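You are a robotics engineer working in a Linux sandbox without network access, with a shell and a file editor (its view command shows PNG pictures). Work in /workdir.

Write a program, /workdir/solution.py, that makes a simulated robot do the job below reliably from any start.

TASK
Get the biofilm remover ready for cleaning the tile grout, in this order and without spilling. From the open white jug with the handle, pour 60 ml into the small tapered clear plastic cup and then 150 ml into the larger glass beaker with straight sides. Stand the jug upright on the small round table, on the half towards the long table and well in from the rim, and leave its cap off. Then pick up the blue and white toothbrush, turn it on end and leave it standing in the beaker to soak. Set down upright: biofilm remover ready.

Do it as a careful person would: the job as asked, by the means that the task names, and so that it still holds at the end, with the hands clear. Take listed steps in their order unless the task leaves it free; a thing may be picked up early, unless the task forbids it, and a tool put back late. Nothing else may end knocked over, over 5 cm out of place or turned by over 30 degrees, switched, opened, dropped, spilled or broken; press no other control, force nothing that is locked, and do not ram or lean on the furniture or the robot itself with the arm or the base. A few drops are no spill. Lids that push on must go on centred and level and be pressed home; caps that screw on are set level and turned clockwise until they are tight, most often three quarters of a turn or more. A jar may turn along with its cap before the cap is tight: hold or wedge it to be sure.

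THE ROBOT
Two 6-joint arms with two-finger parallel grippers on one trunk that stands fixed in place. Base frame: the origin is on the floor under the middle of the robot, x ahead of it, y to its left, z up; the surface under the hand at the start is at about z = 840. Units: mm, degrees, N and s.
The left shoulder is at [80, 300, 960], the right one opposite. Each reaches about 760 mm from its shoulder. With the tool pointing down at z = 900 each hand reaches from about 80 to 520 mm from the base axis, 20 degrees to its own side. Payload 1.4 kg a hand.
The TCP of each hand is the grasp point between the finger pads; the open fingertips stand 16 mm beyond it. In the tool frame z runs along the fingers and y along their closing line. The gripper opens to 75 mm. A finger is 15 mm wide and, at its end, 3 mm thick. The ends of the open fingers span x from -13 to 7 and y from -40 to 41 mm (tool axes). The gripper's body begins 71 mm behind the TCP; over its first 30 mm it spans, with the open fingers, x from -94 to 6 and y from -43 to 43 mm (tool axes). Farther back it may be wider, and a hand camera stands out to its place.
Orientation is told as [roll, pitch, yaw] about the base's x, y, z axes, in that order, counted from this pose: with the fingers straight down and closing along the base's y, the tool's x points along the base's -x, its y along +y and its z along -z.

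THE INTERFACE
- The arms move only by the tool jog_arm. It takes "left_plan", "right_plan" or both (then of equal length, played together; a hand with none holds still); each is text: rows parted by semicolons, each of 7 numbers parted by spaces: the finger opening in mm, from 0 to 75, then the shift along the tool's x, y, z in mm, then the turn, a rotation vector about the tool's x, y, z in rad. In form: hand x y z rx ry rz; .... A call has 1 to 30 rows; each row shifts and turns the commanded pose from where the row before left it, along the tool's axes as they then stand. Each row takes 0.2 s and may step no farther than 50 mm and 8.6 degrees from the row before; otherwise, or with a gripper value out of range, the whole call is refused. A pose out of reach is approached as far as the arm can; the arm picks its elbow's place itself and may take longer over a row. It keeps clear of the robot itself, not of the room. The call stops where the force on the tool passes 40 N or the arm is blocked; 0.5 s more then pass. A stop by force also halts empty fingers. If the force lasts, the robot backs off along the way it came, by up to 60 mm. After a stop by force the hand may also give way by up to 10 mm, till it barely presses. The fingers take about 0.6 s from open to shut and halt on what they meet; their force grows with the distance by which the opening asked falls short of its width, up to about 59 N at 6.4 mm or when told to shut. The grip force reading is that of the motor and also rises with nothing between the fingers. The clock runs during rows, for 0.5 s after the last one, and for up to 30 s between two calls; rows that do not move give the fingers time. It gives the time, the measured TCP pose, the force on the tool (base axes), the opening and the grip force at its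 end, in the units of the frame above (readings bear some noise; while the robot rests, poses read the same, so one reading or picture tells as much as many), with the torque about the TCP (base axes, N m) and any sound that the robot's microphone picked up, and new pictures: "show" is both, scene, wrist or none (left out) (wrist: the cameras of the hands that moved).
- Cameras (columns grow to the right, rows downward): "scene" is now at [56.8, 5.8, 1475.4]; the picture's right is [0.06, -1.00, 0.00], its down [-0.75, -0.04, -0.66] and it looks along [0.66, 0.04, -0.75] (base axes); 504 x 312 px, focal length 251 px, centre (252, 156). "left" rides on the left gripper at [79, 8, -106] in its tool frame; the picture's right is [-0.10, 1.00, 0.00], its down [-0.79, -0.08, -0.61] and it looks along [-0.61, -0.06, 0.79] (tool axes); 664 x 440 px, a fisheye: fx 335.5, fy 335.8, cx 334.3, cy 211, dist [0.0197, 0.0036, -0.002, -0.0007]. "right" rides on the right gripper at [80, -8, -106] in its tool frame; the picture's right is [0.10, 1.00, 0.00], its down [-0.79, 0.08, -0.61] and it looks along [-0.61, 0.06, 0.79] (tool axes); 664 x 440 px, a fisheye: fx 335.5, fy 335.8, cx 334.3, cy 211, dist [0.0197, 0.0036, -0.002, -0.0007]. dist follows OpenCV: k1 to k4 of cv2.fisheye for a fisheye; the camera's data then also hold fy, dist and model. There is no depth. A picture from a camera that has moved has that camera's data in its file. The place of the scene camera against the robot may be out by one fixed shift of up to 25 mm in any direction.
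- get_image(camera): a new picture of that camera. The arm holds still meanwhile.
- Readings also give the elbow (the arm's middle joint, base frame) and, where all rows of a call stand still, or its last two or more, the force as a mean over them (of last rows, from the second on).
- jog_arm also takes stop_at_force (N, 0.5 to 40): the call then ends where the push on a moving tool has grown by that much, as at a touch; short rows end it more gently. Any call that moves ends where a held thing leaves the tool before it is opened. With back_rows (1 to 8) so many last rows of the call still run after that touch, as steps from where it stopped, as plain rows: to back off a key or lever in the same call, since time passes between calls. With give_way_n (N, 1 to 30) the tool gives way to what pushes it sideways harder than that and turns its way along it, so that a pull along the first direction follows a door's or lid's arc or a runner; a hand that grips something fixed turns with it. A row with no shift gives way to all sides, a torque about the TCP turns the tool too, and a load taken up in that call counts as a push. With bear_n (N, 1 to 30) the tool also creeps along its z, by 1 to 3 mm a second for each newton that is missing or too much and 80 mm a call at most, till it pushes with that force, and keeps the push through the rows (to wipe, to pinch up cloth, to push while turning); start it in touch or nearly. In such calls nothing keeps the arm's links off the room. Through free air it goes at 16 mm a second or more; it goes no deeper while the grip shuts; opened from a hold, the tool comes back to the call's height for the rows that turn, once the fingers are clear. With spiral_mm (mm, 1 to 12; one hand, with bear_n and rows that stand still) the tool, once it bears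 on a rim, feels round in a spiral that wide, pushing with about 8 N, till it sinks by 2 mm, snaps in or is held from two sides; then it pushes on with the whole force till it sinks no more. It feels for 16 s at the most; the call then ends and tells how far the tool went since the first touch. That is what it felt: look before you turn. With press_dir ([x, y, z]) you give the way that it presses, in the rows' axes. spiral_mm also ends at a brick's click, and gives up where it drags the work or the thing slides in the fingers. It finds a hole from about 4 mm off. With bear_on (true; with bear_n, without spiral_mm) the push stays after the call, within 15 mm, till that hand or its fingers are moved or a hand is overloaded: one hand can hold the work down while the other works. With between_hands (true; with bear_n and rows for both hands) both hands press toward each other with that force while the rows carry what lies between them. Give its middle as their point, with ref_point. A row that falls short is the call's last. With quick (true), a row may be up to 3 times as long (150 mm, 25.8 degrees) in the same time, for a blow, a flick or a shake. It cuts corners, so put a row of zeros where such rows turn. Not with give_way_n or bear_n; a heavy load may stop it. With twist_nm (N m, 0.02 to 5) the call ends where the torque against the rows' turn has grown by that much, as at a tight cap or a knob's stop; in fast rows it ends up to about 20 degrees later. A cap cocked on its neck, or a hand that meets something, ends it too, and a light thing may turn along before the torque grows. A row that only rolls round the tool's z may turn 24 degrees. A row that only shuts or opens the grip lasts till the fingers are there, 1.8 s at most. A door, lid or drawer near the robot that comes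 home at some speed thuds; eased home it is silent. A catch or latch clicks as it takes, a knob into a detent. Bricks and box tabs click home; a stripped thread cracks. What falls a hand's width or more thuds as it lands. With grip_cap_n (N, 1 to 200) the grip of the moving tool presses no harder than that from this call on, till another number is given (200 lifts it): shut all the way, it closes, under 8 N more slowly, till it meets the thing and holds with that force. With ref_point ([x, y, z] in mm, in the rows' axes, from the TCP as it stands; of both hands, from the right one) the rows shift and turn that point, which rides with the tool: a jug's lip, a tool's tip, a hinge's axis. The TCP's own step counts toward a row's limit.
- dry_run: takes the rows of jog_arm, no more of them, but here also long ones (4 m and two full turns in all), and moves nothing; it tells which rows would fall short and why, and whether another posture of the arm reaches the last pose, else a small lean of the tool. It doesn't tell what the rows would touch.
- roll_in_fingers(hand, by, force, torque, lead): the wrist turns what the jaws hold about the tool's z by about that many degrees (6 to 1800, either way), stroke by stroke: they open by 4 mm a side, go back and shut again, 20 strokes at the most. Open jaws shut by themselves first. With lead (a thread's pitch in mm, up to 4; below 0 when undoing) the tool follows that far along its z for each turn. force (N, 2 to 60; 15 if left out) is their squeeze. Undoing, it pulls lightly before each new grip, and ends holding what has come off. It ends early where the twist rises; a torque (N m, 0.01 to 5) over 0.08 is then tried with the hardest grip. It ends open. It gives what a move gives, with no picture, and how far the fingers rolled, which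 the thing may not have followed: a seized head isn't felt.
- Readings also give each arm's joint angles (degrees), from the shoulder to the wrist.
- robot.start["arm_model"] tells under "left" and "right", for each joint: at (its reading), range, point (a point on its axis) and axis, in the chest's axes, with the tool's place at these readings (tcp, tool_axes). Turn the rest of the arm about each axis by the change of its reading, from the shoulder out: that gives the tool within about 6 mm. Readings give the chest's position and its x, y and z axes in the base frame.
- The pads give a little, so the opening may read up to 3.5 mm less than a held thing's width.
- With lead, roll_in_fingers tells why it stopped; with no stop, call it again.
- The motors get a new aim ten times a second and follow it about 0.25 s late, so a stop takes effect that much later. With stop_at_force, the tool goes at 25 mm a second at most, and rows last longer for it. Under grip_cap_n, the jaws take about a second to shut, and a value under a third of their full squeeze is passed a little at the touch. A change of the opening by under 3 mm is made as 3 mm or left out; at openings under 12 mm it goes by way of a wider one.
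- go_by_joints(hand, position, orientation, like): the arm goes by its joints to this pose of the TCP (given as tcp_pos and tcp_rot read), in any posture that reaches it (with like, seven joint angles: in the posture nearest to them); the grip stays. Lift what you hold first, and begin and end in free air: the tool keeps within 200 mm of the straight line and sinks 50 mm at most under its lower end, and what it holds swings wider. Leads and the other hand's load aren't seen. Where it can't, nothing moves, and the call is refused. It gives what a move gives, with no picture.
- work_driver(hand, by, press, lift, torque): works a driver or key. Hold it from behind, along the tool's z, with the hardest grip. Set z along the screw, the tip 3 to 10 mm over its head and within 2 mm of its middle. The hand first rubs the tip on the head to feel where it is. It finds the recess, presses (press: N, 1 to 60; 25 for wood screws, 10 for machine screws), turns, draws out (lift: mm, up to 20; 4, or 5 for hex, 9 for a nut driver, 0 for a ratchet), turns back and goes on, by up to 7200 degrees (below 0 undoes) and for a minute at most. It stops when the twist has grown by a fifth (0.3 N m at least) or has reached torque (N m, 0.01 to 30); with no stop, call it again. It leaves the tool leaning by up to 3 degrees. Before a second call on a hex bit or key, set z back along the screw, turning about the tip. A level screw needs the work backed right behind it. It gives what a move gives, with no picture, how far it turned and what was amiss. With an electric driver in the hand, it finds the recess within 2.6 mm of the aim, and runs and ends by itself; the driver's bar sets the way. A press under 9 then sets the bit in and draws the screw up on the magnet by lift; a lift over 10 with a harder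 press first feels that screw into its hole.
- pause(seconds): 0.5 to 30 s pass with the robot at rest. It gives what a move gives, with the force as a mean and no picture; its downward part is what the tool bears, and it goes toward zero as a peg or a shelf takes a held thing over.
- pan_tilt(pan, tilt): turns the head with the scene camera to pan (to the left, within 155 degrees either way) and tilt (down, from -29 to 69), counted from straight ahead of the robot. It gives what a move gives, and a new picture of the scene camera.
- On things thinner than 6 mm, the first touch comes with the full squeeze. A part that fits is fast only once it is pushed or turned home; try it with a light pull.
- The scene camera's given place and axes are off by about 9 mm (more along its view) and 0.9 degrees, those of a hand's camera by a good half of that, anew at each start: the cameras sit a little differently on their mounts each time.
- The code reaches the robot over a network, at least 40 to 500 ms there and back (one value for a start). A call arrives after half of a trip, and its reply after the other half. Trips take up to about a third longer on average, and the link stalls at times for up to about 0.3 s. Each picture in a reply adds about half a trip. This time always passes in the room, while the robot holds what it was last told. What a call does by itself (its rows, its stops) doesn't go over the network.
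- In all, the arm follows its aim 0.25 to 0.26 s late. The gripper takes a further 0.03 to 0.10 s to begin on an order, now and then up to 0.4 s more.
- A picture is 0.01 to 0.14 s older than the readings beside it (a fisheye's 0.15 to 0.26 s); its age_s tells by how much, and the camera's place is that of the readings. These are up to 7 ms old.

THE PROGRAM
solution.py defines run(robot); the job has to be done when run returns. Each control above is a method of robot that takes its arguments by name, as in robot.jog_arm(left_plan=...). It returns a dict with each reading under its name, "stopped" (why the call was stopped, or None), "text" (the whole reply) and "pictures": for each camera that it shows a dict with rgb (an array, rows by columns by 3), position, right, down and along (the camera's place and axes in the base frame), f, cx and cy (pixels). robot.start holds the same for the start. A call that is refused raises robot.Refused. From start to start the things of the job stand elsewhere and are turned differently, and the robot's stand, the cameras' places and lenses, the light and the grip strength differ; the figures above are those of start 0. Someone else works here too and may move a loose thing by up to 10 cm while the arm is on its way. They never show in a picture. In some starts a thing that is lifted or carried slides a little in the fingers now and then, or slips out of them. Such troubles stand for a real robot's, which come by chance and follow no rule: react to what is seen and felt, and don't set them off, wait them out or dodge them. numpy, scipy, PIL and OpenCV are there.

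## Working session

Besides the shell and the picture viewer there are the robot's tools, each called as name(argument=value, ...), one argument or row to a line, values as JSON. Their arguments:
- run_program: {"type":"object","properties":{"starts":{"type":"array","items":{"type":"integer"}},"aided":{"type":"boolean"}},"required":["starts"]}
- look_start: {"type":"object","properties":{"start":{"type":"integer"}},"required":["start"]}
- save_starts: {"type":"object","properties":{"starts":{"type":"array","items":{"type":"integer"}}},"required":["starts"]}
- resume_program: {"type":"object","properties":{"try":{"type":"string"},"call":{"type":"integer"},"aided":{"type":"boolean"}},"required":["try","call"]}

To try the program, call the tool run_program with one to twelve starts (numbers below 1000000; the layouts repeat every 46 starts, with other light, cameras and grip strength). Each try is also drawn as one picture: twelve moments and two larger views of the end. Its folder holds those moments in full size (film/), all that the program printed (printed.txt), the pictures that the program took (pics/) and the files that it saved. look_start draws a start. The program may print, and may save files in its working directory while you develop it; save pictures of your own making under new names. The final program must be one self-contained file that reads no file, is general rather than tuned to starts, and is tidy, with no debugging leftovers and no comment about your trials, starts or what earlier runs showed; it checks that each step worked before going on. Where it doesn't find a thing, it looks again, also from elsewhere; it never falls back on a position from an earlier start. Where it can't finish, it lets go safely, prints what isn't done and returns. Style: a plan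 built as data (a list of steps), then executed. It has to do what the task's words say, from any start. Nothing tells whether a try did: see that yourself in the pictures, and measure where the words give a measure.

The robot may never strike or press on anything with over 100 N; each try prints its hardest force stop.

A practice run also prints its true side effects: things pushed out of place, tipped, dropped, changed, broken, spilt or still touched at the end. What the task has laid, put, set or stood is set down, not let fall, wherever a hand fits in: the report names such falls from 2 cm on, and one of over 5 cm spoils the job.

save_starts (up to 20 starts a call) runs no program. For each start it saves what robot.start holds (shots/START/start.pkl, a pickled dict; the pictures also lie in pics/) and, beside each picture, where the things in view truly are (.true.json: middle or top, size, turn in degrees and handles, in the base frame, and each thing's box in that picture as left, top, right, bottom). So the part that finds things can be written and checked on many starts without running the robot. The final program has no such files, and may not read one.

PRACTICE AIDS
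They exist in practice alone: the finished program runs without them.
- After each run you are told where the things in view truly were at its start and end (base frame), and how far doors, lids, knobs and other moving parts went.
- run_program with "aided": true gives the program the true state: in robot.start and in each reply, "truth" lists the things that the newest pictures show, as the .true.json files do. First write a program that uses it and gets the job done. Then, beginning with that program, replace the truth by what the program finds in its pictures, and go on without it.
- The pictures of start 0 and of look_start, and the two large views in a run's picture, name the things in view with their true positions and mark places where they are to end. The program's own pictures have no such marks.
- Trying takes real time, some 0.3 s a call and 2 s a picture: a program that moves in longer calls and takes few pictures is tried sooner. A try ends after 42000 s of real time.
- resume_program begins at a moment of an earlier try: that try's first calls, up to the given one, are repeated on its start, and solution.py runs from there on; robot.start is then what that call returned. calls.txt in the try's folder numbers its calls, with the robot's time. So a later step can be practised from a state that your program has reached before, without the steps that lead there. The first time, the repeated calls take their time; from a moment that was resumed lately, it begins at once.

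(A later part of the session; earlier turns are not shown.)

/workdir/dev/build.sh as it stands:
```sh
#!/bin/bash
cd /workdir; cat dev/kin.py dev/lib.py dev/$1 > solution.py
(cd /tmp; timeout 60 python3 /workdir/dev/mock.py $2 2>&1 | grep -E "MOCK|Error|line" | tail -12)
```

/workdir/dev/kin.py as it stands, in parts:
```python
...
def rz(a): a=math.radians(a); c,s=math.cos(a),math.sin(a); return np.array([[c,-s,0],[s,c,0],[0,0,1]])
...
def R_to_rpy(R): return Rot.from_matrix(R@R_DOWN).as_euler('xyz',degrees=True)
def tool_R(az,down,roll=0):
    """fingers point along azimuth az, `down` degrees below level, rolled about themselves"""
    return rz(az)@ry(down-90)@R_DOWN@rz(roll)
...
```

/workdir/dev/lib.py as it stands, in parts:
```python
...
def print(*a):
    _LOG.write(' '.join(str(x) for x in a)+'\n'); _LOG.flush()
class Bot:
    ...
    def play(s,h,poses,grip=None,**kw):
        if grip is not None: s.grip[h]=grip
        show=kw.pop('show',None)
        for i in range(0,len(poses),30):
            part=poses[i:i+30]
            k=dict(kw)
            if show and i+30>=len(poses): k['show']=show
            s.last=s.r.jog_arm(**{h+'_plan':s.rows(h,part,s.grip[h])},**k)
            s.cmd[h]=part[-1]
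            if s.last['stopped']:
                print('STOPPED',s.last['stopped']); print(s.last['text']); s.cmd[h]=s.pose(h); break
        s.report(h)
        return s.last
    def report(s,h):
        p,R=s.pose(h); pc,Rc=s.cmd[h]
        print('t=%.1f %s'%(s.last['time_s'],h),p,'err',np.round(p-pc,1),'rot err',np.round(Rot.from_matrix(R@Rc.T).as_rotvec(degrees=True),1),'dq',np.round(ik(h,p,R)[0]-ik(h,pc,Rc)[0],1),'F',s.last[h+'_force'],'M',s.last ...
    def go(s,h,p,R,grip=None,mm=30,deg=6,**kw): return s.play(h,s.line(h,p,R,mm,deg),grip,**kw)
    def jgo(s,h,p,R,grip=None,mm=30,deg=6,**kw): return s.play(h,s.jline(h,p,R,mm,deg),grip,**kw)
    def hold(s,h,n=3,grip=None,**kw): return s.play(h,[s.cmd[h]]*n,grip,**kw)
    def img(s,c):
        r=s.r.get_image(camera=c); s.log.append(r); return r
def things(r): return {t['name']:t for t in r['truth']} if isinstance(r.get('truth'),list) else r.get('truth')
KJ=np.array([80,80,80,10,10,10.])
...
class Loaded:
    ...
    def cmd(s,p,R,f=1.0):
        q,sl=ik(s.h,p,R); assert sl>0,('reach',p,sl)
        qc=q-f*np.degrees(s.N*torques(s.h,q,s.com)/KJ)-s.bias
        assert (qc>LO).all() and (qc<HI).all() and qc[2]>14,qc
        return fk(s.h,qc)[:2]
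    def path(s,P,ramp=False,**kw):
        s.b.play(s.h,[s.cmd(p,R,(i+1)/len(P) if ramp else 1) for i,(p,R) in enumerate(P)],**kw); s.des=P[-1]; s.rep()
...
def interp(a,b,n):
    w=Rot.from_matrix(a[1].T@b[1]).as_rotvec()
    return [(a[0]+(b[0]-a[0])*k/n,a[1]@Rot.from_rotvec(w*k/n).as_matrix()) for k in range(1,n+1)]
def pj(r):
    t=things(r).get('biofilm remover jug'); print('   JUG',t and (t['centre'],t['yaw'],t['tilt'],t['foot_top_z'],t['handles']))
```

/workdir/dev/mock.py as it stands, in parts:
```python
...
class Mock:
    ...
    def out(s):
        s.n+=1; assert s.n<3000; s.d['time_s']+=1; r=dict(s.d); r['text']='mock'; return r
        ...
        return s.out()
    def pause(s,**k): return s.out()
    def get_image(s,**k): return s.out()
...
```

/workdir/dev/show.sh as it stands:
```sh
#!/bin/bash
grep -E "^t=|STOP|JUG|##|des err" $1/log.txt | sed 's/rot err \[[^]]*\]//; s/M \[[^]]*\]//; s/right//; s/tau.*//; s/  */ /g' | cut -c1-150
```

```bash
cd /workdir; R=$(ls -d runs/* | tail -1); dev/show.sh $R | sed -n '5,200p' | grep -v " w 7"; grep -A3 STOPPED $R/log.txt | head
```

```text
t=10.0 [ 591.6 -150. 948.9] err [-1.6 1.2 8.9] dq [-0.1 -1.1 0.5 -0.6 -1. -0.2] F [-5.7, -1.8, 1.4] w 62.6 55.9
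## ramp 16 90
STOPPED stopped in row 16 ( hand): the arm was blocked; the commanded pose is now the measured one
t=14.3 [ 575.8 -156.8 967.3] err [0. 0. 0.] dq [0. 0. 0. 0. 0. 0.] F [-5.4, -1.0, -6.2] w 62.3 54.4
 des err [-17.4 -5.6 -62.7] dq [-0. 2.9 1.8 6.2 0.3 -0.2] 
 JUG ([612.0, -147.0, 949.0], -157.0, 13, [839.0, 1059.0], [[605.0, -153.0, 1037.0]])
t=23.4 [ 608.9 -148.6 1008.1] err [25.3 8.6 68.1] dq [ 0.1 -0.8 -4.2 -7.5 -0.6 0.2] F [-4.1, -1.0, 1.2] w 61.2 55.8
## ramp 10 60
STOPPED stopped in row 10 ( hand): the arm was blocked; the commanded pose is now the measured one
t=26.5 [ 585. -156.3 1016. ] err [0. 0. 0.] dq [0. 0. 0. 0. 0. 0.] F [-2.4, 0.2, -3.6] w 60.9 54.1
 des err [ 1.4 0.9 16. ] dq [ 0. -1. 1.9 -5.5 -0.1 0. ] 
 JUG ([626.0, -144.0, 942.0], -164.0, 4, [839.0, 1045.0], [[605.0, -151.0, 1029.0]])
STOPPED stopped in row 16 (right hand): the arm was blocked; the commanded pose is now the measured one
time_s: 14.3
left_tcp_pos: [398.3, 299.8, 884.7]
left_tcp_rot: [0.4, -0.3, -0.6]
--
STOPPED stopped in row 10 (right hand): the arm was blocked; the commanded pose is now the measured one
time_s: 26.5
left_tcp_pos: [398.3, 299.8, 884.7]
left_tcp_rot: [0.4, -0.3, -0.6]
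```

```bash
cd /workdir; sed -i "s/ print(s.last\['text'\]);//" dev/lib.py; cat > dev/e7.py <<'E'
def run(robot):
    b=Bot(robot)
    b.go('right',[330,-320,960],b.cmd['right'][1])
    T=things(b.img('scene'))
    j=T['biofilm remover jug']; c=np.array(j['centre']); c[2]=840; hd=j['yaw']+180
    hd=(hd+180)%360-180
    G=(np.array([-30,0,90.]),tool_R(0,12))
    def tool(pj,Rj): return pj+Rj@G[0],Rj@G[1]
    Rj=rz(hd); p,R=tool(c,Rj)
    b.jgo('right',p-Rj@[110,0,-20],R,grip=75)
    b.go('right',p-Rj@[65,0,0],R)
    b.go('right',p,R,mm=10)
    b.hold('right',6,grip=0)
    L=Loaded(b,'right',G[1].T@(np.array([0,0,65.])-G[0]),N=9.5)
    def ramp(lift,n=10): return [L.cmd(pp,RR,(i+1)/n) for i,(pp,RR) in enumerate(interp((p,R),(p+[0,0,lift],R),n))]
    P=ramp(25)
    V=[('still rows',P+[P[-1]]*3,{}),('down last',P+[(P[-1][0]-[0,0,3],P[-1][1])],{}),('side last',P+[(P[-1][0]+[0,5,0],P[-1][1])],{}),
       ('quick',P,{'quick':True}),('stop_at_force',P,{'stop_at_force':40}),('give_way',P,{'give_way_n':30})]
    for name,PP,kw in V:
        print('##',name); b.play('right',PP,**kw); pj(b.img('scene'))
        b.go('right',p,R,mm=20,deg=3)
    print('## steps')
    for k,c in enumerate(ramp(25,30)):
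        b.play('right',[c])
        if b.last['stopped']: break
    pj(b.img('scene'))
    b.go('right',p,R,mm=20,deg=3)
E
dev/build.sh e7.py 37
```

```text
MOCK OK
```

run_program(
  starts=[37],
  aided=true,
)

```text
start 37: the program ran to its end; ended at 41 s after 27 calls; force stops 0; side effects: jug is still touched; picture: runs/014_start37/film.png
truly, at the start (base frame, mm): biofilm remover jug middle [621.0, -140.0, 938.0], turned -158.0 degrees; dosing cup middle [747.0, -18.0, 874.0], turned 97.0 degrees; lab beaker middle [656.0, 67.0, 887.0], turned 135.0 degrees; round table end top [766.0, -122.0, 840.0], turned 135.0 degrees; toothbrush middle [550.0, -41.0, 848.0], turned 59.0 degrees; jug cap middle [629.0, -262.0, 851.0], turned 135.0 degrees; stirring rod middle [700.0, 431.0, 843.0], turned 143.0 degrees; measuring jug middle [438.0, 651.0, 912.0], turned 155.0 degrees; pail handle middle [792.0, -236.0, 912.0], turned to -0.0 degrees (shut 0.0, open 251.0)
truly, at the end (base frame, mm): biofilm remover jug middle [637.0, -140.0, 938.0], turned -158.0 degrees; dosing cup middle [747.0, -18.0, 874.0], turned 97.0 degrees; lab beaker middle [656.0, 67.0, 887.0], turned 135.0 degrees; round table end top [766.0, -122.0, 840.0], turned 135.0 degrees; toothbrush middle [550.0, -41.0, 848.0], turned 59.0 degrees; jug cap middle [629.0, -262.0, 851.0], turned 135.0 degrees; pail handle middle [792.0, -236.0, 912.0], turned to -0.0 degrees (shut 0.0, open 251.0); tablet pail middle [859.0, -169.0, 930.0], turned 135.0 degrees; pail lid middle [859.0, -169.0, 1015.0], turned 135.0 degrees; stirring rod middle [700.0, 431.0, 843.0], turned 143.0 degrees; measuring jug middle [438.0, 651.0, 912.0], turned 155.0 degrees
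truly, parts that move: pail handle turns from 0 (shut) to 251 (open) degrees: -0 at the start, -0 to -0 on the way, -0 at the end
```

```bash
cd /workdir; R=$(ls -d runs/* | tail -1); dev/show.sh $R | sed -n '5,200p' | grep -v " w 7"; cat $R/printed.txt | tail -5
```

```text
t=10.0 [ 590.8 -150. 935.6] err [-2.4 1.2 5.6] dq [-0. -0.8 0.8 -0.8 -0.7 -0.1] F [-6.1, -1.8, -0.1] w 62.9 55.9
## still rows
STOPPED stopped in row 13 ( hand): the arm was blocked; the commanded pose is now the measured one
t=13.7 [ 592.8 -151.2 940.8] err [0. 0. 0.] dq [0. 0. 0. 0. 0. 0.] F [-5.3, -1.8, -2.7] w 62.6 53.1
 JUG ([632.0, -141.0, 940.0], -157.0, 2, [839.0, 1041.0], [[610.0, -152.0, 1026.0]])
t=14.6 [ 594.3 -150.7 936.8] err [1.1 0.5 6.8] dq [-0. -0.6 -0.3 0.1 -0.4 -0.7] F [-1.2, -0.3, 2.9] w 62.6 53.5
## down last
STOPPED stopped in row 11 ( hand): the arm was blocked; the commanded pose is now the measured one
t=17.9 [ 588. -153.5 940.7] err [0. 0. 0.] dq [0. 0. 0. 0. 0. 0.] F [-1.0, 0.5, -2.4] w 62.6 53.4
 JUG ([628.0, -142.0, 940.0], -158.0, 2, [840.0, 1040.0], [[605.0, -153.0, 1025.0]])
t=18.9 [ 593.3 -152. 937.3] err [ 0.1 -0.8 7.3] dq [-0.1 -0.9 0.1 0.1 -0. -0.4] F [-7.3, -2.0, 1.1] w 62.6 53.9
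## side last
STOPPED stopped in row 11 ( hand): the arm was blocked; the commanded pose is now the measured one
t=22.2 [ 588.6 -148.6 941.9] err [0. 0. 0.] dq [0. 0. 0. 0. 0. 0.] F [-2.8, 0.1, -2.0] w 62.6 53.7
 JUG ([629.0, -139.0, 940.0], -158.0, 2, [840.0, 1040.0], [[607.0, -149.0, 1026.0]])
t=23.1 [ 595.5 -149.1 938.2] err [2.3 2.1 8.2] dq [ 0.3 -0.5 -0.6 0.1 0.5 -0.4] F [-3.5, 0.5, 1.3] w 62.6 53.6
## quick
STOPPED stopped in row 10 ( hand): the arm was blocked; the commanded pose is now the measured one
t=26.4 [ 586.6 -152.6 941.5] err [0. 0. 0.] dq [0. 0. 0. 0. 0. 0.] F [-2.5, -0.9, -2.6] w 62.6 53.3
 JUG ([627.0, -141.0, 940.0], -158.0, 2, [840.0, 1040.0], [[604.0, -152.0, 1025.0]])
t=27.3 [ 593.9 -151. 938.2] err [0.7 0.2 8.2] dq [ 0. -0.8 -0. -0.2 -0.1 -0.3] F [-10.6, -2.2, 2.2] w 62.6 53.0
## stop_at_force
STOPPED stopped in row 10 ( hand): the arm was blocked; the commanded pose is now the measured one
t=34.1 [ 586.9 -154.3 941.5] err [0. 0. 0.] dq [0. 0. 0. 0. 0. 0.] F [-6.6, -0.7, -3.8] w 62.6 53.1
 JUG ([628.0, -143.0, 940.0], -158.0, 2, [840.0, 1040.0], [[605.0, -154.0, 1025.0]])
t=35.1 [ 595.6 -151.5 938.5] err [ 2.4 -0.3 8.5] dq [-0. -0.4 -0.1 -1.1 0.1 -0.4] F [-6.2, -1.9, 1.4] w 62.3 52.8
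## give_way
STOPPED stopped in row 10 ( hand): the arm was blocked; the commanded pose is now the measured one
t=38.2 [ 584.9 -154.3 942. ] err [0. 0. 0.] dq [0. 0. 0. 0. 0. 0.] F [-2.0, -0.6, -2.9] w 62.3 52.4
 JUG ([626.0, -144.0, 940.0], -158.0, 2, [840.0, 1040.0], [[603.0, -155.0, 1025.0]])
t=39.2 [ 595.4 -151.6 939. ] err [ 2.2 -0.4 9. ] dq [-0. -0.6 -0.1 -0.8 0.2 -0.3] F [-6.7, -2.6, 1.2] w 62.3 52.0
## steps
STOPPED stopped in row 1 ( hand): the arm was blocked; the commanded pose is now the measured one
t=40.5 [ 595.1 -150.6 937. ] err [0. 0. 0.] dq [0. 0. 0. 0. 0. 0.] F [-0.8, 0.0, 0.6] w 62.3 52.2
 JUG ([637.0, -140.0, 938.0], -158.0, 0, [840.0, 1036.0], [[611.0, -151.0, 1023.0]])
t=41.4 [ 595.1 -150.6 936.8] err [1.9 0.6 6.8] dq [ 0.2 -0.3 -0.1 -0.7 0.4 -0.9] F [1.3, 0.4, 1.2] w 62.3 52.5
```

```bash
cd /workdir; cat > dev/e8.py <<'E'
def run(robot):
    b=Bot(robot)
    b.go('right',[330,-320,960],b.cmd['right'][1])
    b.go('left',[390,300,1000],b.cmd['left'][1])
    b.jgo('left',[560,130,1020],tool_R(-75,35))
    T=things(b.img('scene'))
    j=T['biofilm remover jug']; c=np.array(j['centre']); c[2]=840; hd=j['yaw']+180
    hd=(hd+180)%360-180
    G=(np.array([-42,0,100.]),tool_R(0,5))
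    def tool(pj,Rj): return pj+Rj@G[0],Rj@G[1]
    Rj=rz(hd); p,R=tool(c,Rj)
    b.jgo('right',p-Rj@[100,0,-20],R,grip=75)
    b.go('right',p-Rj@[55,0,0],R)
    b.go('right',p,R,mm=10)
    b.hold('right',6,grip=0,show='both'); pj(b.last); b.img('left')
    L=Loaded(b,'right',G[1].T@(np.array([0,0,65.])-G[0]),N=9.0)
    L.path(interp((p,R),(p+[0,0,25],R),12),ramp=True,show='both'); pj(b.last); b.img('left')
    for name,P in [('hold',[L.des]*3),('2mm',[(L.des[0]+[0,0,2],R)]),('10mm',interp(L.des,(L.des[0]+[0,0,12],R),3)),('side',interp(L.des,(L.des[0]+[0,10,0],R),10)),('roll',[(L.des[0],R@rz(3))]),('long hold',[L.des]*20)]:
        if b.last['stopped']: return
        print('##',name); L.path(P)
    pj(b.img('scene')); b.img('left')
    b.last=robot.pause(seconds=20); b.report('right');pj(b.img('scene')); b.img('left'); b.img('right')
E
dev/build.sh e8.py 37
```

```text
MOCK OK
```

run_program(
  starts=[37,11],
  aided=true,
)

```text
start 37: the program ran to its end; ended at 52 s after 23 calls; force stops 0; side effects: none; picture: runs/015_start37/film.png
truly, at the start (base frame, mm): biofilm remover jug middle [621.0, -140.0, 938.0], turned -158.0 degrees; dosing cup middle [747.0, -18.0, 874.0], turned 97.0 degrees; lab beaker middle [656.0, 67.0, 887.0], turned 135.0 degrees; round table end top [766.0, -122.0, 840.0], turned 135.0 degrees; toothbrush middle [550.0, -41.0, 848.0], turned 59.0 degrees; jug cap middle [629.0, -262.0, 851.0], turned 135.0 degrees; stirring rod middle [700.0, 431.0, 843.0], turned 143.0 degrees; measuring jug middle [438.0, 651.0, 912.0], turned 155.0 degrees; pail handle middle [792.0, -236.0, 912.0], turned to -0.0 degrees (shut 0.0, open 251.0)
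truly, at the end (base frame, mm): biofilm remover jug middle [686.0, -134.0, 938.0], turned -143.0 degrees; dosing cup middle [747.0, -18.0, 874.0], turned 97.0 degrees; lab beaker middle [656.0, 67.0, 887.0], turned 135.0 degrees; toothbrush middle [550.0, -41.0, 848.0], turned 59.0 degrees; jug cap middle [629.0, -262.0, 851.0], turned 135.0 degrees; pail handle middle [792.0, -236.0, 912.0], turned to -0.0 degrees (shut 0.0, open 251.0); pail lid middle [859.0, -169.0, 1015.0], turned 135.0 degrees; tablet pail middle [859.0, -169.0, 930.0], turned 135.0 degrees; stirring rod middle [700.0, 431.0, 843.0], turned 143.0 degrees; tile sample middle [919.0, 283.0, 849.0], turned 137.0 degrees
truly, parts that move: pail handle turns from 0 (shut) to 251 (open) degrees: -0 at the start, -0 to -0 on the way, -0 at the end

start 11: the program ran to its end; ended at 20 s after 11 calls; force stops 0; side effects: jug is still touched; picture: runs/015_start11/film.png
truly, at the start (base frame, mm): biofilm remover jug middle [658.0, -156.0, 938.0], turned -173.0 degrees; dosing cup middle [774.0, -72.0, 874.0], turned 68.0 degrees; lab beaker middle [692.0, 32.0, 887.0], turned 135.0 degrees; round table end top [801.0, -158.0, 840.0], turned 135.0 degrees; toothbrush middle [578.0, -69.0, 848.0], turned 43.0 degrees; jug cap middle [665.0, -297.0, 851.0], turned 135.0 degrees; measuring jug middle [474.0, 615.0, 912.0], turned 155.0 degrees; stirring rod middle [735.0, 396.0, 843.0], turned 143.0 degrees; pail handle middle [827.0, -271.0, 912.0], turned to -0.0 degrees (shut 0.0, open 251.0); meter hood middle [695.0, 639.0, 904.0], turned to -0.0 degrees (shut 0.0, open 105.0)
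truly, at the end (base frame, mm): biofilm remover jug middle [656.0, -157.0, 938.0], turned -173.0 degrees; dosing cup middle [774.0, -72.0, 874.0], turned 68.0 degrees; lab beaker middle [692.0, 32.0, 887.0], turned 135.0 degrees; toothbrush middle [578.0, -69.0, 848.0], turned 43.0 degrees; jug cap middle [665.0, -297.0, 851.0], turned 135.0 degrees; pail handle middle [827.0, -271.0, 912.0], turned to -0.0 degrees (shut 0.0, open 251.0); tablet pail middle [894.0, -204.0, 930.0], turned 135.0 degrees; pail lid middle [894.0, -204.0, 1015.0], turned 135.0 degrees; stirring rod middle [735.0, 396.0, 843.0], turned 143.0 degrees; tile sample middle [955.0, 247.0, 849.0], turned 137.0 degrees
truly, parts that move: pail handle turns from 0 (shut) to 251 (open) degrees: -0 at the start, -0 to -0 on the way, -0 at the end; meter hood turns from 0 (shut) to 105 (open) degrees: -0 at the start, -0 to -0 on the way, -0 at the end
```

```bash
cd /workdir; for R in $(ls -d runs/* | tail -2); do echo $R; dev/show.sh $R | grep -v " w 7"; done; ls $R/pics/*.png | xargs -n1 basename | tr '\n' ' '
```

```text
runs/015_start11
t=15.6 [ 614.4 -160.1 945. ] err [-1.9 1. 5. ] dq [ 0.1 -0.8 0.5 -0.2 -0.1 -0.1] F [-5.2, -0.2, 2.2] w 61.1 56.9
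 JUG ([658.0, -156.0, 938.0], -172.0, 0, [840.0, 1036.0], [[630.0, -160.0, 1022.0]])
STOPPED stopped in row 12 ( hand): the arm was blocked; the commanded pose is now the measured one
t=19.5 [ 612.3 -160.2 946.8] err [0. 0. 0.] dq [0. 0. 0. 0. 0. 0.] F [0.0, -0.4, -0.8] w 61.1 56.5
 des err [ -4. 0.9 -18.2] dq [ 0.1 1.2 0.9 0. -0.3 0. ] 
 JUG ([656.0, -157.0, 938.0], -173.0, 0, [840.0, 1035.0], [[628.0, -161.0, 1022.0]])
runs/015_start37
t=15.7 [ 557.9 -171.9 911.2] err [-24.2 -16.2 -28.8] dq [-1. -4.4 1.9 14.1 0.4 -0.4] F [-24.0, -9.5, 23.5] w 0.0 41.8
 JUG ([643.0, -147.0, 938.0], -147.0, 0, [840.0, 1035.0], [[620.0, -162.0, 1022.0]])
t=18.9 [ 594.5 -154.1 1058.9] err [ 2. -1.2 -21.3] dq [-0.2 1.3 0.5 1.3 -0.2 -0.2] F [-0.5, 0.1, -2.5] w 0.0 42.1
 des err [12.4 1.6 93.9] dq [ -0.2 -2.3 -2.5 -12.8 -0.4 -0.2] 
 JUG ([686.0, -134.0, 938.0], -143.0, 0, [840.0, 1035.0], [[664.0, -151.0, 1022.0]])
## hold
t=20.4 [ 594.5 -154.7 1061. ] err [ 2. -1.8 -19.2] dq [-0.3 1.3 0.5 0.8 -0.2 -0.2] F [2.6, -0.2, -2.3] w 0.0 42.7
 des err [12.4 1. 96. ] dq [ -0.3 -2.4 -2.5 -13.4 -0.3 -0.2] 
## 2mm
t=21.2 [ 593. -154. 1068.5] err [ 0.7 -1. -13.8] dq [-0.1 0.8 0.6 0.4 -0. -0.2] F [1.2, -0.6, -5.5] w 0.0 41.6
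 des err [ 10.9 1.7 101.5] dq [ -0.1 -2.8 -2.4 -13.8 -0.2 -0.2] 
## 10mm
t=22.4 [ 591.1 -154.7 1083.4] err [-0.3 -1.5 -9.5] dq [-0.2 0.5 0.8 -0.4 -0.2 -0.2] F [-0.6, -0.5, -2.4] w 0.0 42.2
 des err [ 9. 1. 106.4] dq [ -0.2 -3.1 -2.2 -14.6 -0.4 -0.2] 
## side
t=25.1 [ 590.4 -144.9 1082.3] err [-2. -2.1 1.3] dq [-0.4 -0.6 0.5 0.2 -0.7 -0.2] F [-4.0, -2.4, 1.2] w 0.0 42.0
 des err [ 8.3 0.8 117.3] dq [ -0.4 -4.3 -2.5 -14. -0.8 -0.2] 
## roll
t=25.9 [ 592.3 -152.4 1081.3] err [-0.2 0.4 1.6] dq [ 0.1 -0.2 -0.1 0.2 0.3 -0.3] F [0.5, 0.6, -0.4] w 0.0 41.8
 des err [ 10.2 3.3 116.3] dq [ 0.1 -3.8 -3. -14. 0.1 -0.1] 
## long hold
t=30.5 [ 592.8 -153. 1080.6] err [ 0.3 -0.1 0.4] dq [-0. -0.1 -0.1 0.3 0. 0.3] F [-1.5, 0.7, 0.3] w 0.0 41.8
 des err [ 10.7 2.7 115.6] dq [ -0. -3.7 -3.1 -13.9 -0.1 0.3] 
 JUG ([686.0, -134.0, 938.0], -143.0, 0, [840.0, 1035.0], [[664.0, -151.0, 1022.0]])
t=51.4 [ 593. -153.1 1080.7] err [ 0.5 -0.2 0.5] dq [-0.1 -0.1 -0.2 0.3 -0. 0.2] F [-0.4, -0.5, -0.2] w 0.0 42.2
 JUG ([686.0, -134.0, 938.0], -143.0, 0, [840.0, 1035.0], [[664.0, -151.0, 1022.0]])
000_left.png 000_right.png 000_scene.png 005_scene.png 010_right.png 010_scene.png 011_left.png 012_right.png 012_scene.png 013_left.png 022_scene.png 023_left.png 026_scene.png 027_left.png 028_right.png 
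```

```bash
cd /workdir; cat > dev/e9.py <<'E'
def run(robot):
    b=Bot(robot)
    b.go('right',[330,-320,980],b.cmd['right'][1])
    T=things(b.img('scene'))
    j=T['biofilm remover jug']; c=np.array(j['centre']); c[2]=840; hd=j['yaw']+180
    hd=(hd+180)%360-180
    G=(np.array([-40,0,112.]),tool_R(0,15))
    def tool(pj,Rj): return pj+Rj@G[0],Rj@G[1]
    Rj=rz(hd); p,R=tool(c,Rj)
    b.jgo('right',p-Rj@[100,0,-20],R,grip=75)
    b.go('right',p-Rj@[55,0,0],R)
    b.go('right',p,R,mm=10)
    b.hold('right',6,grip=0,show='scene'); pj(b.last)
    L=Loaded(b,'right',G[1].T@(np.array([0,0,65.])-G[0]),N=9.5)
    n=14
    for i in range(n+4):
        b.play('right',[L.cmd(p+[0,0,10*max(0,i+1-n)],R,min(1,(i+1)/n))],show='scene' if i>7 else None)
        if i>7: pj(b.last)
        if b.last['stopped']: break
E
dev/build.sh e9.py 37
```

```text
MOCK OK
```

run_program(
  starts=[11,32,37],
  aided=true,
)

```text
start 11: the program ran to its end; ended at 18 s after 15 calls; force stops 0; side effects: jug is still touched; picture: runs/016_start11/film.png
truly, at the start (base frame, mm): biofilm remover jug middle [658.0, -156.0, 938.0], turned -173.0 degrees; dosing cup middle [774.0, -72.0, 874.0], turned 68.0 degrees; lab beaker middle [692.0, 32.0, 887.0], turned 135.0 degrees; round table end top [801.0, -158.0, 840.0], turned 135.0 degrees; toothbrush middle [578.0, -69.0, 848.0], turned 43.0 degrees; jug cap middle [665.0, -297.0, 851.0], turned 135.0 degrees; measuring jug middle [474.0, 615.0, 912.0], turned 155.0 degrees; stirring rod middle [735.0, 396.0, 843.0], turned 143.0 degrees; pail handle middle [827.0, -271.0, 912.0], turned to -0.0 degrees (shut 0.0, open 251.0); meter hood middle [695.0, 639.0, 904.0], turned to -0.0 degrees (shut 0.0, open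 105.0)
truly, at the end (base frame, mm): biofilm remover jug middle [658.0, -156.0, 938.0], turned -172.0 degrees; dosing cup middle [774.0, -72.0, 874.0], turned 68.0 degrees; lab beaker middle [692.0, 32.0, 887.0], turned 135.0 degrees; round table end top [801.0, -158.0, 840.0], turned 135.0 degrees; toothbrush middle [578.0, -69.0, 848.0], turned 43.0 degrees; jug cap middle [665.0, -297.0, 851.0], turned 135.0 degrees; pail handle middle [827.0, -271.0, 912.0], turned to -0.0 degrees (shut 0.0, open 251.0); tablet pail middle [894.0, -204.0, 930.0], turned 135.0 degrees; pail lid middle [894.0, -204.0, 1015.0], turned 135.0 degrees; measuring jug middle [474.0, 615.0, 912.0], turned 155.0 degrees; stirring rod middle [735.0, 396.0, 843.0], turned 143.0 degrees; meter hood middle [695.0, 639.0, 904.0], turned to -0.0 degrees (shut 0.0, open 105.0)
truly, parts that move: pail handle turns from 0 (shut) to 251 (open) degrees: -0 at the start, -0 to -0 on the way, -0 at the end; meter hood turns from 0 (shut) to 105 (open) degrees: -0 at the start, -0 to -0 on the way, -0 at the end

start 32: the program ran to its end; ended at 22 s after 17 calls; force stops 0; side effects: jug is still touched; picture: runs/016_start32/film.png
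truly, at the start (base frame, mm): biofilm remover jug middle [600.0, -187.0, 938.0], turned -168.0 degrees; dosing cup middle [768.0, -86.0, 874.0], turned 64.0 degrees; lab beaker middle [656.0, -4.0, 887.0], turned 135.0 degrees; round table end top [766.0, -193.0, 840.0], turned 135.0 degrees; toothbrush middle [552.0, -85.0, 848.0], turned -135.0 degrees; jug cap middle [629.0, -332.0, 851.0], turned 135.0 degrees; measuring jug middle [438.0, 580.0, 912.0], turned 155.0 degrees; stirring rod middle [700.0, 361.0, 843.0], turned 143.0 degrees; pail handle middle [792.0, -307.0, 912.0], turned to -0.0 degrees (shut 0.0, open 251.0); meter hood middle [660.0, 603.0, 904.0], turned to -0.0 degrees (shut 0.0, open 105.0); funnel middle [276.0, 700.0, 902.0], turned 135.0 degrees
truly, at the end (base frame, mm): biofilm remover jug middle [600.0, -187.0, 938.0], turned -168.0 degrees; dosing cup middle [768.0, -86.0, 874.0], turned 64.0 degrees; lab beaker middle [656.0, -4.0, 887.0], turned 135.0 degrees; round table end top [766.0, -193.0, 840.0], turned 135.0 degrees; toothbrush middle [552.0, -85.0, 848.0], turned -135.0 degrees; jug cap middle [629.0, -332.0, 851.0], turned 135.0 degrees; pail handle middle [792.0, -307.0, 912.0], turned to -0.0 degrees (shut 0.0, open 251.0); measuring jug middle [438.0, 580.0, 912.0], turned 155.0 degrees; tablet pail middle [859.0, -239.0, 930.0], turned 135.0 degrees; pail lid middle [859.0, -239.0, 1015.0], turned 135.0 degrees; stirring rod middle [700.0, 361.0, 843.0], turned 143.0 degrees; meter hood middle [660.0, 603.0, 904.0], turned to -0.0 degrees (shut 0.0, open 105.0); funnel middle [276.0, 700.0, 902.0], turned 135.0 degrees
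truly, parts that move: pail handle turns from 0 (shut) to 251 (open) degrees: -0 at the start, -0 to -0 on the way, -0 at the end; meter hood turns from 0 (shut) to 105 (open) degrees: -0 at the start, -0 to -0 on the way, -0 at the end

start 37: the program ran to its end; ended at 16 s after 13 calls; force stops 0; side effects: jug is still touched; picture: runs/016_start37/film.png
truly, at the start (base frame, mm): biofilm remover jug middle [621.0, -140.0, 938.0], turned -158.0 degrees; dosing cup middle [747.0, -18.0, 874.0], turned 97.0 degrees; lab beaker middle [656.0, 67.0, 887.0], turned 135.0 degrees; round table end top [766.0, -122.0, 840.0], turned 135.0 degrees; toothbrush middle [550.0, -41.0, 848.0], turned 59.0 degrees; jug cap middle [629.0, -262.0, 851.0], turned 135.0 degrees; stirring rod middle [700.0, 431.0, 843.0], turned 143.0 degrees; measuring jug middle [438.0, 651.0, 912.0], turned 155.0 degrees; pail handle middle [792.0, -236.0, 912.0], turned to -0.0 degrees (shut 0.0, open 251.0)
truly, at the end (base frame, mm): biofilm remover jug middle [622.0, -141.0, 938.0], turned -157.0 degrees; dosing cup middle [747.0, -18.0, 874.0], turned 97.0 degrees; lab beaker middle [656.0, 67.0, 887.0], turned 135.0 degrees; round table end top [766.0, -122.0, 840.0], turned 135.0 degrees; toothbrush middle [550.0, -41.0, 848.0], turned 59.0 degrees; jug cap middle [629.0, -262.0, 851.0], turned 135.0 degrees; pail handle middle [792.0, -236.0, 912.0], turned to -0.0 degrees (shut 0.0, open 251.0); tablet pail middle [859.0, -169.0, 930.0], turned 135.0 degrees; pail lid middle [859.0, -169.0, 1015.0], turned 135.0 degrees; stirring rod middle [700.0, 431.0, 843.0], turned 143.0 degrees; measuring jug middle [438.0, 651.0, 912.0], turned 155.0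 degrees
truly, parts that move: pail handle turns from 0 (shut) to 251 (open) degrees: -0 at the start, -0 to -0 on the way, -0 at the end
```

```bash
cd /workdir; for R in $(ls -d runs/* | tail -3); do echo $R; dev/show.sh $R | grep -v " w 7" | tail -14; done
```

```text
runs/016_start11
t=9.7 [ 616.3 -159. 956.7] err [-2. 1.9 4.7] dq [ 0.3 -0.7 0.6 -0.6 0.2 0.1] F [-4.3, 0.1, 0.9] w 60.8 56.9
 JUG ([658.0, -156.0, 938.0], -172.0, 0, [840.0, 1036.0], [[630.0, -160.0, 1022.0]])
t=10.6 [ 616.6 -159.2 957.2] err [-4.4 1. -3.2] dq [ 0.2 -0.5 0.7 0.7 -0. 0.1] F [-5.6, -0.2, -1.0] w 60.8 57.5
t=11.6 [ 617. -159.4 957.5] err [ -6.4 0.1 -11.3] dq [ 0.2 -0.2 0.8 1.8 -0.1 0. ] F [-7.5, -1.2, -1.1] w 60.8 57.1
t=12.4 [ 617.1 -159.2 957.9] err [ -8.6 -0.2 -19.5] dq [ 0.2 0.1 0.9 2.9 -0.1 0. ] F [-6.5, -1.6, -0.6] w 60.8 56.7
t=13.3 [ 617.1 -159.4 958.7] err [-10.8 -1. -27.3] dq [ 0.2 0.3 1.1 4.1 -0.1 0. ] F [-3.9, -0.7, -3.9] w 60.8 56.9
t=14.1 [ 617.4 -159.8 959.1] err [-12.5 -1.9 -35.5] dq [ 0.1 0.6 1.3 5. -0.2 0. ] F [-4.4, -1.1, -5.3] w 60.8 57.0
t=14.9 [ 617.4 -159.7 959.2] err [-14.2 -2.2 -44.2] dq [ 0.2 0.9 1.5 6. -0.1 0. ] F [-4.1, -0.5, -4.2] w 60.8 57.1
t=15.8 [ 617.6 -159.4 959.5] err [-15.7 -2.3 -52.6] dq [ 0.2 1.2 1.7 6.9 -0.3 0. ] F [-0.1, 0.8, -5.7] w 60.8 57.1
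t=16.6 [ 617.9 -159.5 959.6] err [-16.8 -2.7 -61.3] dq [ 0.2 1.5 2. 7.8 -0.2 -0. ] F [-3.8, -0.5, -3.3] w 60.8 56.9
STOPPED stopped in row 1 ( hand): the arm was blocked; the commanded pose is now the measured one
t=17.9 [ 616.8 -158. 957.2] err [0. 0. 0.] dq [0. 0. 0. 0. 0. 0.] F [-0.2, 0.0, 0.1] w 60.8 57.3
 JUG ([658.0, -156.0, 938.0], -172.0, 0, [840.0, 1036.0], [[630.0, -160.0, 1022.0]])
runs/016_start32
t=12.3 [ 559.7 -195.6 955. ] err [ -6.5 -1.4 -12.6] dq [-0. -0. 0.9 1.6 -0.1 -0.2] F [-5.0, -1.1, -4.1] w 60.8 60.1
t=13.3 [ 559.7 -195.4 955.1] err [ -9. -1.7 -20.5] dq [-0. 0.2 1.1 2.7 -0.2 -0.2] F [-2.7, -0.6, -0.8] w 60.8 60.3
t=14.3 [ 559.4 -194.3 955.3] err [-11.5 -1.1 -28.3] dq [ 0.2 0.5 1.4 3.5 -0. -0.2] F [-1.2, 0.5, 0.2] w 60.8 59.3
t=15.2 [ 560.2 -195.7 956. ] err [-12.8 -2.9 -35.6] dq [-0. 0.7 1.3 4.9 -0.1 -0.2] F [-5.2, -0.1, -4.5] w 60.8 59.8
t=16.2 [ 560.5 -195.5 956.5] err [-14.5 -3.1 -43.2] dq [-0. 0.9 1.4 6.1 -0.1 -0.2] F [-4.6, -0.3, -4.8] w 60.8 59.8
t=17.1 [ 560.5 -195.5 956.9] err [-16.2 -3.5 -51. ] dq [-0. 1.2 1.7 7. -0.1 -0.2] F [-5.1, -0.1, -5.6] w 60.8 60.6
t=18.1 [ 560.7 -195.7 957.1] err [-17.6 -4. -59. ] dq [-0.1 1.4 1.9 8.1 -0.1 -0.2] F [-4.9, -0.9, -5.8] w 60.8 60.2
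t=19.1 [ 560.7 -194.8 957.1] err [-19. -3.4 -67.3] dq [ 0. 1.7 2. 9.1 -0.1 -0.2] F [-4.2, -1.1, -3.6] w 60.8 60.0
 JUG ([601.0, -187.0, 938.0], -168.0, 0, [840.0, 1036.0], [[573.0, -192.0, 1023.0]])
t=20.1 [ 561.4 -195.8 957.7] err [-19.5 -4.7 -74.9] dq [-0.1 2. 2.2 10.1 -0.2 -0.2] F [-4.4, 0.1, -5.8] w 60.8 59.8
 JUG ([601.0, -187.0, 938.0], -168.0, 0, [840.0, 1036.0], [[574.0, -192.0, 1023.0]])
STOPPED stopped in row 1 ( hand): the arm was blocked; the commanded pose is now the measured one
t=21.6 [ 560. -195.1 954.4] err [0. 0. 0.] dq [0. 0. 0. 0. 0. 0.] F [-0.2, 0.5, -0.1] w 60.8 60.4
 JUG ([600.0, -187.0, 938.0], -168.0, 0, [840.0, 1036.0], [[573.0, -193.0, 1022.0]])
runs/016_start37
t=9.8 [ 581.3 -153.2 955.8] err [-2.6 1.8 3.8] dq [ 0. -0.8 0.5 -0.1 -0.9 -0.3] F [-5.7, -1.7, -0.6] w 62.3 55.9
 JUG ([622.0, -141.0, 938.0], -156.0, 0, [840.0, 1036.0], [[596.0, -153.0, 1023.0]])
t=10.7 [ 581.4 -152.7 956.3] err [-5.2 1.6 -3.7] dq [ 0.1 -0.5 0.6 1. -0.8 -0.3] F [-4.5, -1.9, -0.4] w 62.3 55.8
t=11.5 [ 581.8 -153.5 956.9] err [ -7.3 0.1 -11.2] dq [ 0. -0.3 0.8 2. -0.6 -0.3] F [-4.5, -0.2, -0.9] w 62.3 55.6
t=12.3 [ 581.9 -154. 957.1] err [ -9.6 -1. -19.2] dq [-0.1 -0. 1. 3. -0.8 -0.3] F [-4.6, -0.3, -1.0] w 62.3 56.1
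t=13.4 [ 581.9 -153.1 957.6] err [-11.7 -0.7 -27. ] dq [ 0.1 0.2 1.2 4. -0.6 -0.4] F [-2.7, -1.0, 0.1] w 62.3 56.1
t=14.2 [ 582.2 -153.6 958.1] err [-13.4 -1.8 -34.8] dq [-0. 0.5 1.4 5.1 -0.6 -0.4] F [-6.4, -1.9, -3.4] w 62.3 56.0
t=15.1 [ 582.3 -153.7 958.6] err [-15.2 -2.4 -42.6] dq [-0. 0.7 1.6 6. -0.5 -0.4] F [-4.3, -1.2, -4.1] w 62.3 56.1
STOPPED stopped in row 1 ( hand): the arm was blocked; the commanded pose is now the measured one
t=16.4 [ 581.5 -152.5 956.8] err [0. 0. 0.] dq [0. 0. 0. 0. 0. 0.] F [0.0, 0.6, 0.2] w 62.3 55.6
```

```bash
cd /workdir
python3 - <<'E'
s=open('dev/mock.py').read()
s=s.replace("    def pause(s","    def go_by_joints(s,hand,position,orientation,**k):\n        s.d[hand+'_tcp_pos']=list(position); s.d[hand+'_tcp_rot']=list(orientation); return s.out()\n    def pause(s")
open('dev/mock.py','w').write(s)
E
cat > dev/e10.py <<'E'
def run(robot):
    b=Bot(robot)
    b.go('right',[330,-320,980],b.cmd['right'][1])
    T=things(b.img('scene'))
    j=T['biofilm remover jug']; c=np.array(j['centre']); c[2]=840; hd=j['yaw']+180
    hd=(hd+180)%360-180
    G=(np.array([-40,0,112.]),tool_R(0,15))
    def tool(pj,Rj): return pj+Rj@G[0],Rj@G[1]
    Rj=rz(hd); p,R=tool(c,Rj)
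    b.jgo('right',p-Rj@[100,0,-20],R,grip=75)
    b.go('right',p-Rj@[55,0,0],R)
    b.go('right',p,R,mm=10)
    b.hold('right',6,grip=0,show='scene'); pj(b.last)
    L=Loaded(b,'right',G[1].T@(np.array([0,0,65.])-G[0]),N=9.5)
    pc,Rc=L.cmd(p+[0,0,50],R)
    print('## by joints')
    try:
        b.last=robot.go_by_joints(hand='right',position=[float(x) for x in pc],orientation=[float(x) for x in R_to_rpy(Rc)])
        b.cmd['right']=(pc,Rc); print('## ',b.last['stopped'],b.last['text'][:200].replace('\n',' | ')); b.report('right'); pj(b.img('scene'))
        b.last=robot.pause(seconds=2); b.report('right'); pj(b.img('scene'))
    except robot.Refused as e: print('## refused',e)
    for dz in (0,3,10):
        print('## jog',dz); b.go('right',b.cmd['right'][0]+[0,0,dz],b.cmd['right'][1],n=None) if False else b.play('right',[(b.cmd['right'][0]+[0,0,dz],b.cmd['right'][1])]); pj(b.img('scene'))
    b.go('right',p,R,mm=20,deg=3)
    print('## bear')
    up=[float(x) for x in R.T@[0,0,1]]
    for k in range(3):
        b.hold('right',20,bear_n=12,press_dir=up); print('## ',b.last['text'][:200].replace('\n',' | ')); pj(b.img('scene'))
E
dev/build.sh e10.py 37
```

```text
MOCK OK
```

run_program(
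  starts=[37],
  aided=true,
)

```text
start 37: the program ran to its end; ended at 33 s after 23 calls; force stops 0; side effects: jug is still touched; picture: runs/017_start37/film.png
truly, at the start (base frame, mm): biofilm remover jug middle [621.0, -140.0, 938.0], turned -158.0 degrees; dosing cup middle [747.0, -18.0, 874.0], turned 97.0 degrees; lab beaker middle [656.0, 67.0, 887.0], turned 135.0 degrees; round table end top [766.0, -122.0, 840.0], turned 135.0 degrees; toothbrush middle [550.0, -41.0, 848.0], turned 59.0 degrees; jug cap middle [629.0, -262.0, 851.0], turned 135.0 degrees; stirring rod middle [700.0, 431.0, 843.0], turned 143.0 degrees; measuring jug middle [438.0, 651.0, 912.0], turned 155.0 degrees; pail handle middle [792.0, -236.0, 912.0], turned to -0.0 degrees (shut 0.0, open 251.0)
truly, at the end (base frame, mm): biofilm remover jug middle [609.0, -152.0, 1030.0], turned -160.0 degrees; dosing cup middle [747.0, -18.0, 874.0], turned 97.0 degrees; lab beaker middle [656.0, 67.0, 887.0], turned 135.0 degrees; round table end top [766.0, -122.0, 840.0], turned 135.0 degrees; toothbrush middle [550.0, -41.0, 848.0], turned 59.0 degrees; jug cap middle [629.0, -262.0, 851.0], turned 135.0 degrees; pail handle middle [792.0, -236.0, 912.0], turned to -0.0 degrees (shut 0.0, open 251.0); pail lid middle [859.0, -169.0, 1015.0], turned 135.0 degrees; tablet pail middle [859.0, -169.0, 930.0], turned 135.0 degrees; stirring rod middle [700.0, 431.0, 843.0], turned 143.0 degrees; measuring jug middle [438.0, 651.0, 912.0], turned 155.0 degrees
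truly, parts that move: pail handle turns from 0 (shut) to 251 (open) degrees: -0 at the start, -0 to -0 on the way, -0 at the end
```

```bash
cd /workdir; for R in $(ls -d runs/* | tail -1); do echo $R; dev/show.sh $R | grep -v " w 7" ; done
```

```text
runs/017_start37
t=9.8 [ 581.1 -153.3 956. ] err [-2.8 1.7 4. ] dq [ 0.1 -0.9 0.4 0.3 -0.7 -0.4] F [-5.7, -1.6, -0.5] w 62.3 55.9
 JUG ([622.0, -141.0, 938.0], -156.0, 0, [840.0, 1036.0], [[596.0, -152.0, 1023.0]])
## by joints
## None time_s: 10.7 | left_tcp_pos: [398.3, 299.7, 884.7] | left_tcp_rot: [0.4, -0.3, -0.6] | left_force: [0.3, 0.3, 0.5] | left_moment: [-0.01, -0.0
t=10.7 [ 589.7 -153.6 1005.2] err [ -10.8 -3.7 -116.8] dq [-0.2 4.8 3.6 10.4 -0.2 -0.5] F [0.5, -0.1, -14.4] w 62.3 55.9
 JUG ([630.0, -140.0, 982.0], -156.0, 2, [883.0, 1082.0], [[602.0, -152.0, 1066.0]])
t=13.5 [ 589.8 -153.1 1007.6] err [ -10.7 -3.2 -114.4] dq [-0.1 4.6 3.4 10.5 -0.2 -0.5] F [1.0, 0.3, -12.1] w 62.3 55.8
 JUG ([630.0, -140.0, 982.0], -157.0, 2, [882.0, 1082.0], [[602.0, -152.0, 1066.0]])
## jog 0
STOPPED stopped in row 1 ( hand): the arm was blocked; the commanded pose is now the measured one
t=14.9 [ 573.1 -156.5 963.4] err [0. 0. 0.] dq [0. 0. 0. 0. 0. 0.] F [-0.3, 0.9, -4.2] w 61.8 53.9
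 JUG ([612.0, -145.0, 941.0], -158.0, 4, [839.0, 1043.0], [[591.0, -157.0, 1027.0]])
## jog 3
STOPPED stopped in row 1 ( hand): the arm was blocked; the commanded pose is now the measured one
t=16.4 [ 572.6 -156. 961.3] err [0. 0. 0.] dq [0. 0. 0. 0. 0. 0.] F [-0.8, -0.6, -1.1] w 61.8 53.8
 JUG ([612.0, -145.0, 941.0], -158.0, 4, [839.0, 1043.0], [[591.0, -156.0, 1027.0]])
## jog 10
t=17.3 [ 572.6 -156.5 962.5] err [ 0. -0.5 -8.8] dq [-0.1 0.9 0.9 -1.5 -0.1 -0. ] F [0.9, 0.8, -5.9] w 61.8 53.5
 JUG ([612.0, -145.0, 941.0], -158.0, 4, [839.0, 1044.0], [[591.0, -156.0, 1028.0]])
t=18.7 [ 581.2 -155.5 956.2] err [-2.7 -0.5 4.2] dq [ 0.1 -1.2 -0.2 2. 0.2 -0.6] F [-2.3, -0.7, 6.2] w 61.8 52.5
## bear
STOPPED stopped in row 20 ( hand): the arm was blocked; the commanded pose is now the measured one
t=23.8 [ 566.7 -159.9 965.9] err [0. 0. 0.] dq [0. 0. 0. 0. 0. 0.] F [-0.6, 0.0, -0.8] w 61.8 52.7
## time_s: 23.8 | left_tcp_pos: [398.3, 299.8, 884.7] | left_tcp_rot: [0.4, -0.3, -0.6] | left_force: [0.1, -0.3, 1.7] | left_mean force: [-0.07, -0.0
 JUG ([605.0, -150.0, 945.0], -159.0, 7, [839.0, 1051.0], [[590.0, -159.0, 1032.0]])
t=28.5 [ 552.3 -164.9 980.6] err [-14.4 -5. 14.7] dq [ 0. 0.6 -13.6 25.5 0.6 -0. ] F [-6.1, -1.5, -11.0] w 61.8 52.7
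## time_s: 28.5 | left_tcp_pos: [398.3, 299.8, 884.7] | left_tcp_rot: [0.4, -0.3, -0.6] | left_force: [0.0, -0.2, 0.1] | left_mean force: [-0.01, -0.0
 JUG ([587.0, -156.0, 953.0], -159.0, 20, [838.0, 1068.0], [[591.0, -161.0, 1042.0]])
t=33.3 [ 574. -160.5 1058.4] err [ 7.3 -0.6 92.5] dq [ 0. 5.2 -37.7 44.9 0.8 -0.1] F [-7.1, -2.3, -12.3] w 61.8 52.8
## time_s: 33.3 | left_tcp_pos: [398.3, 299.8, 884.7] | left_tcp_rot: [0.4, -0.3, -0.6] | left_force: [0.3, 0.8, -0.2] | left_mean force: [-0.01, -0.0
 JUG ([609.0, -152.0, 1030.0], -160.0, 20, [915.0, 1145.0], [[613.0, -155.0, 1119.0]])
```

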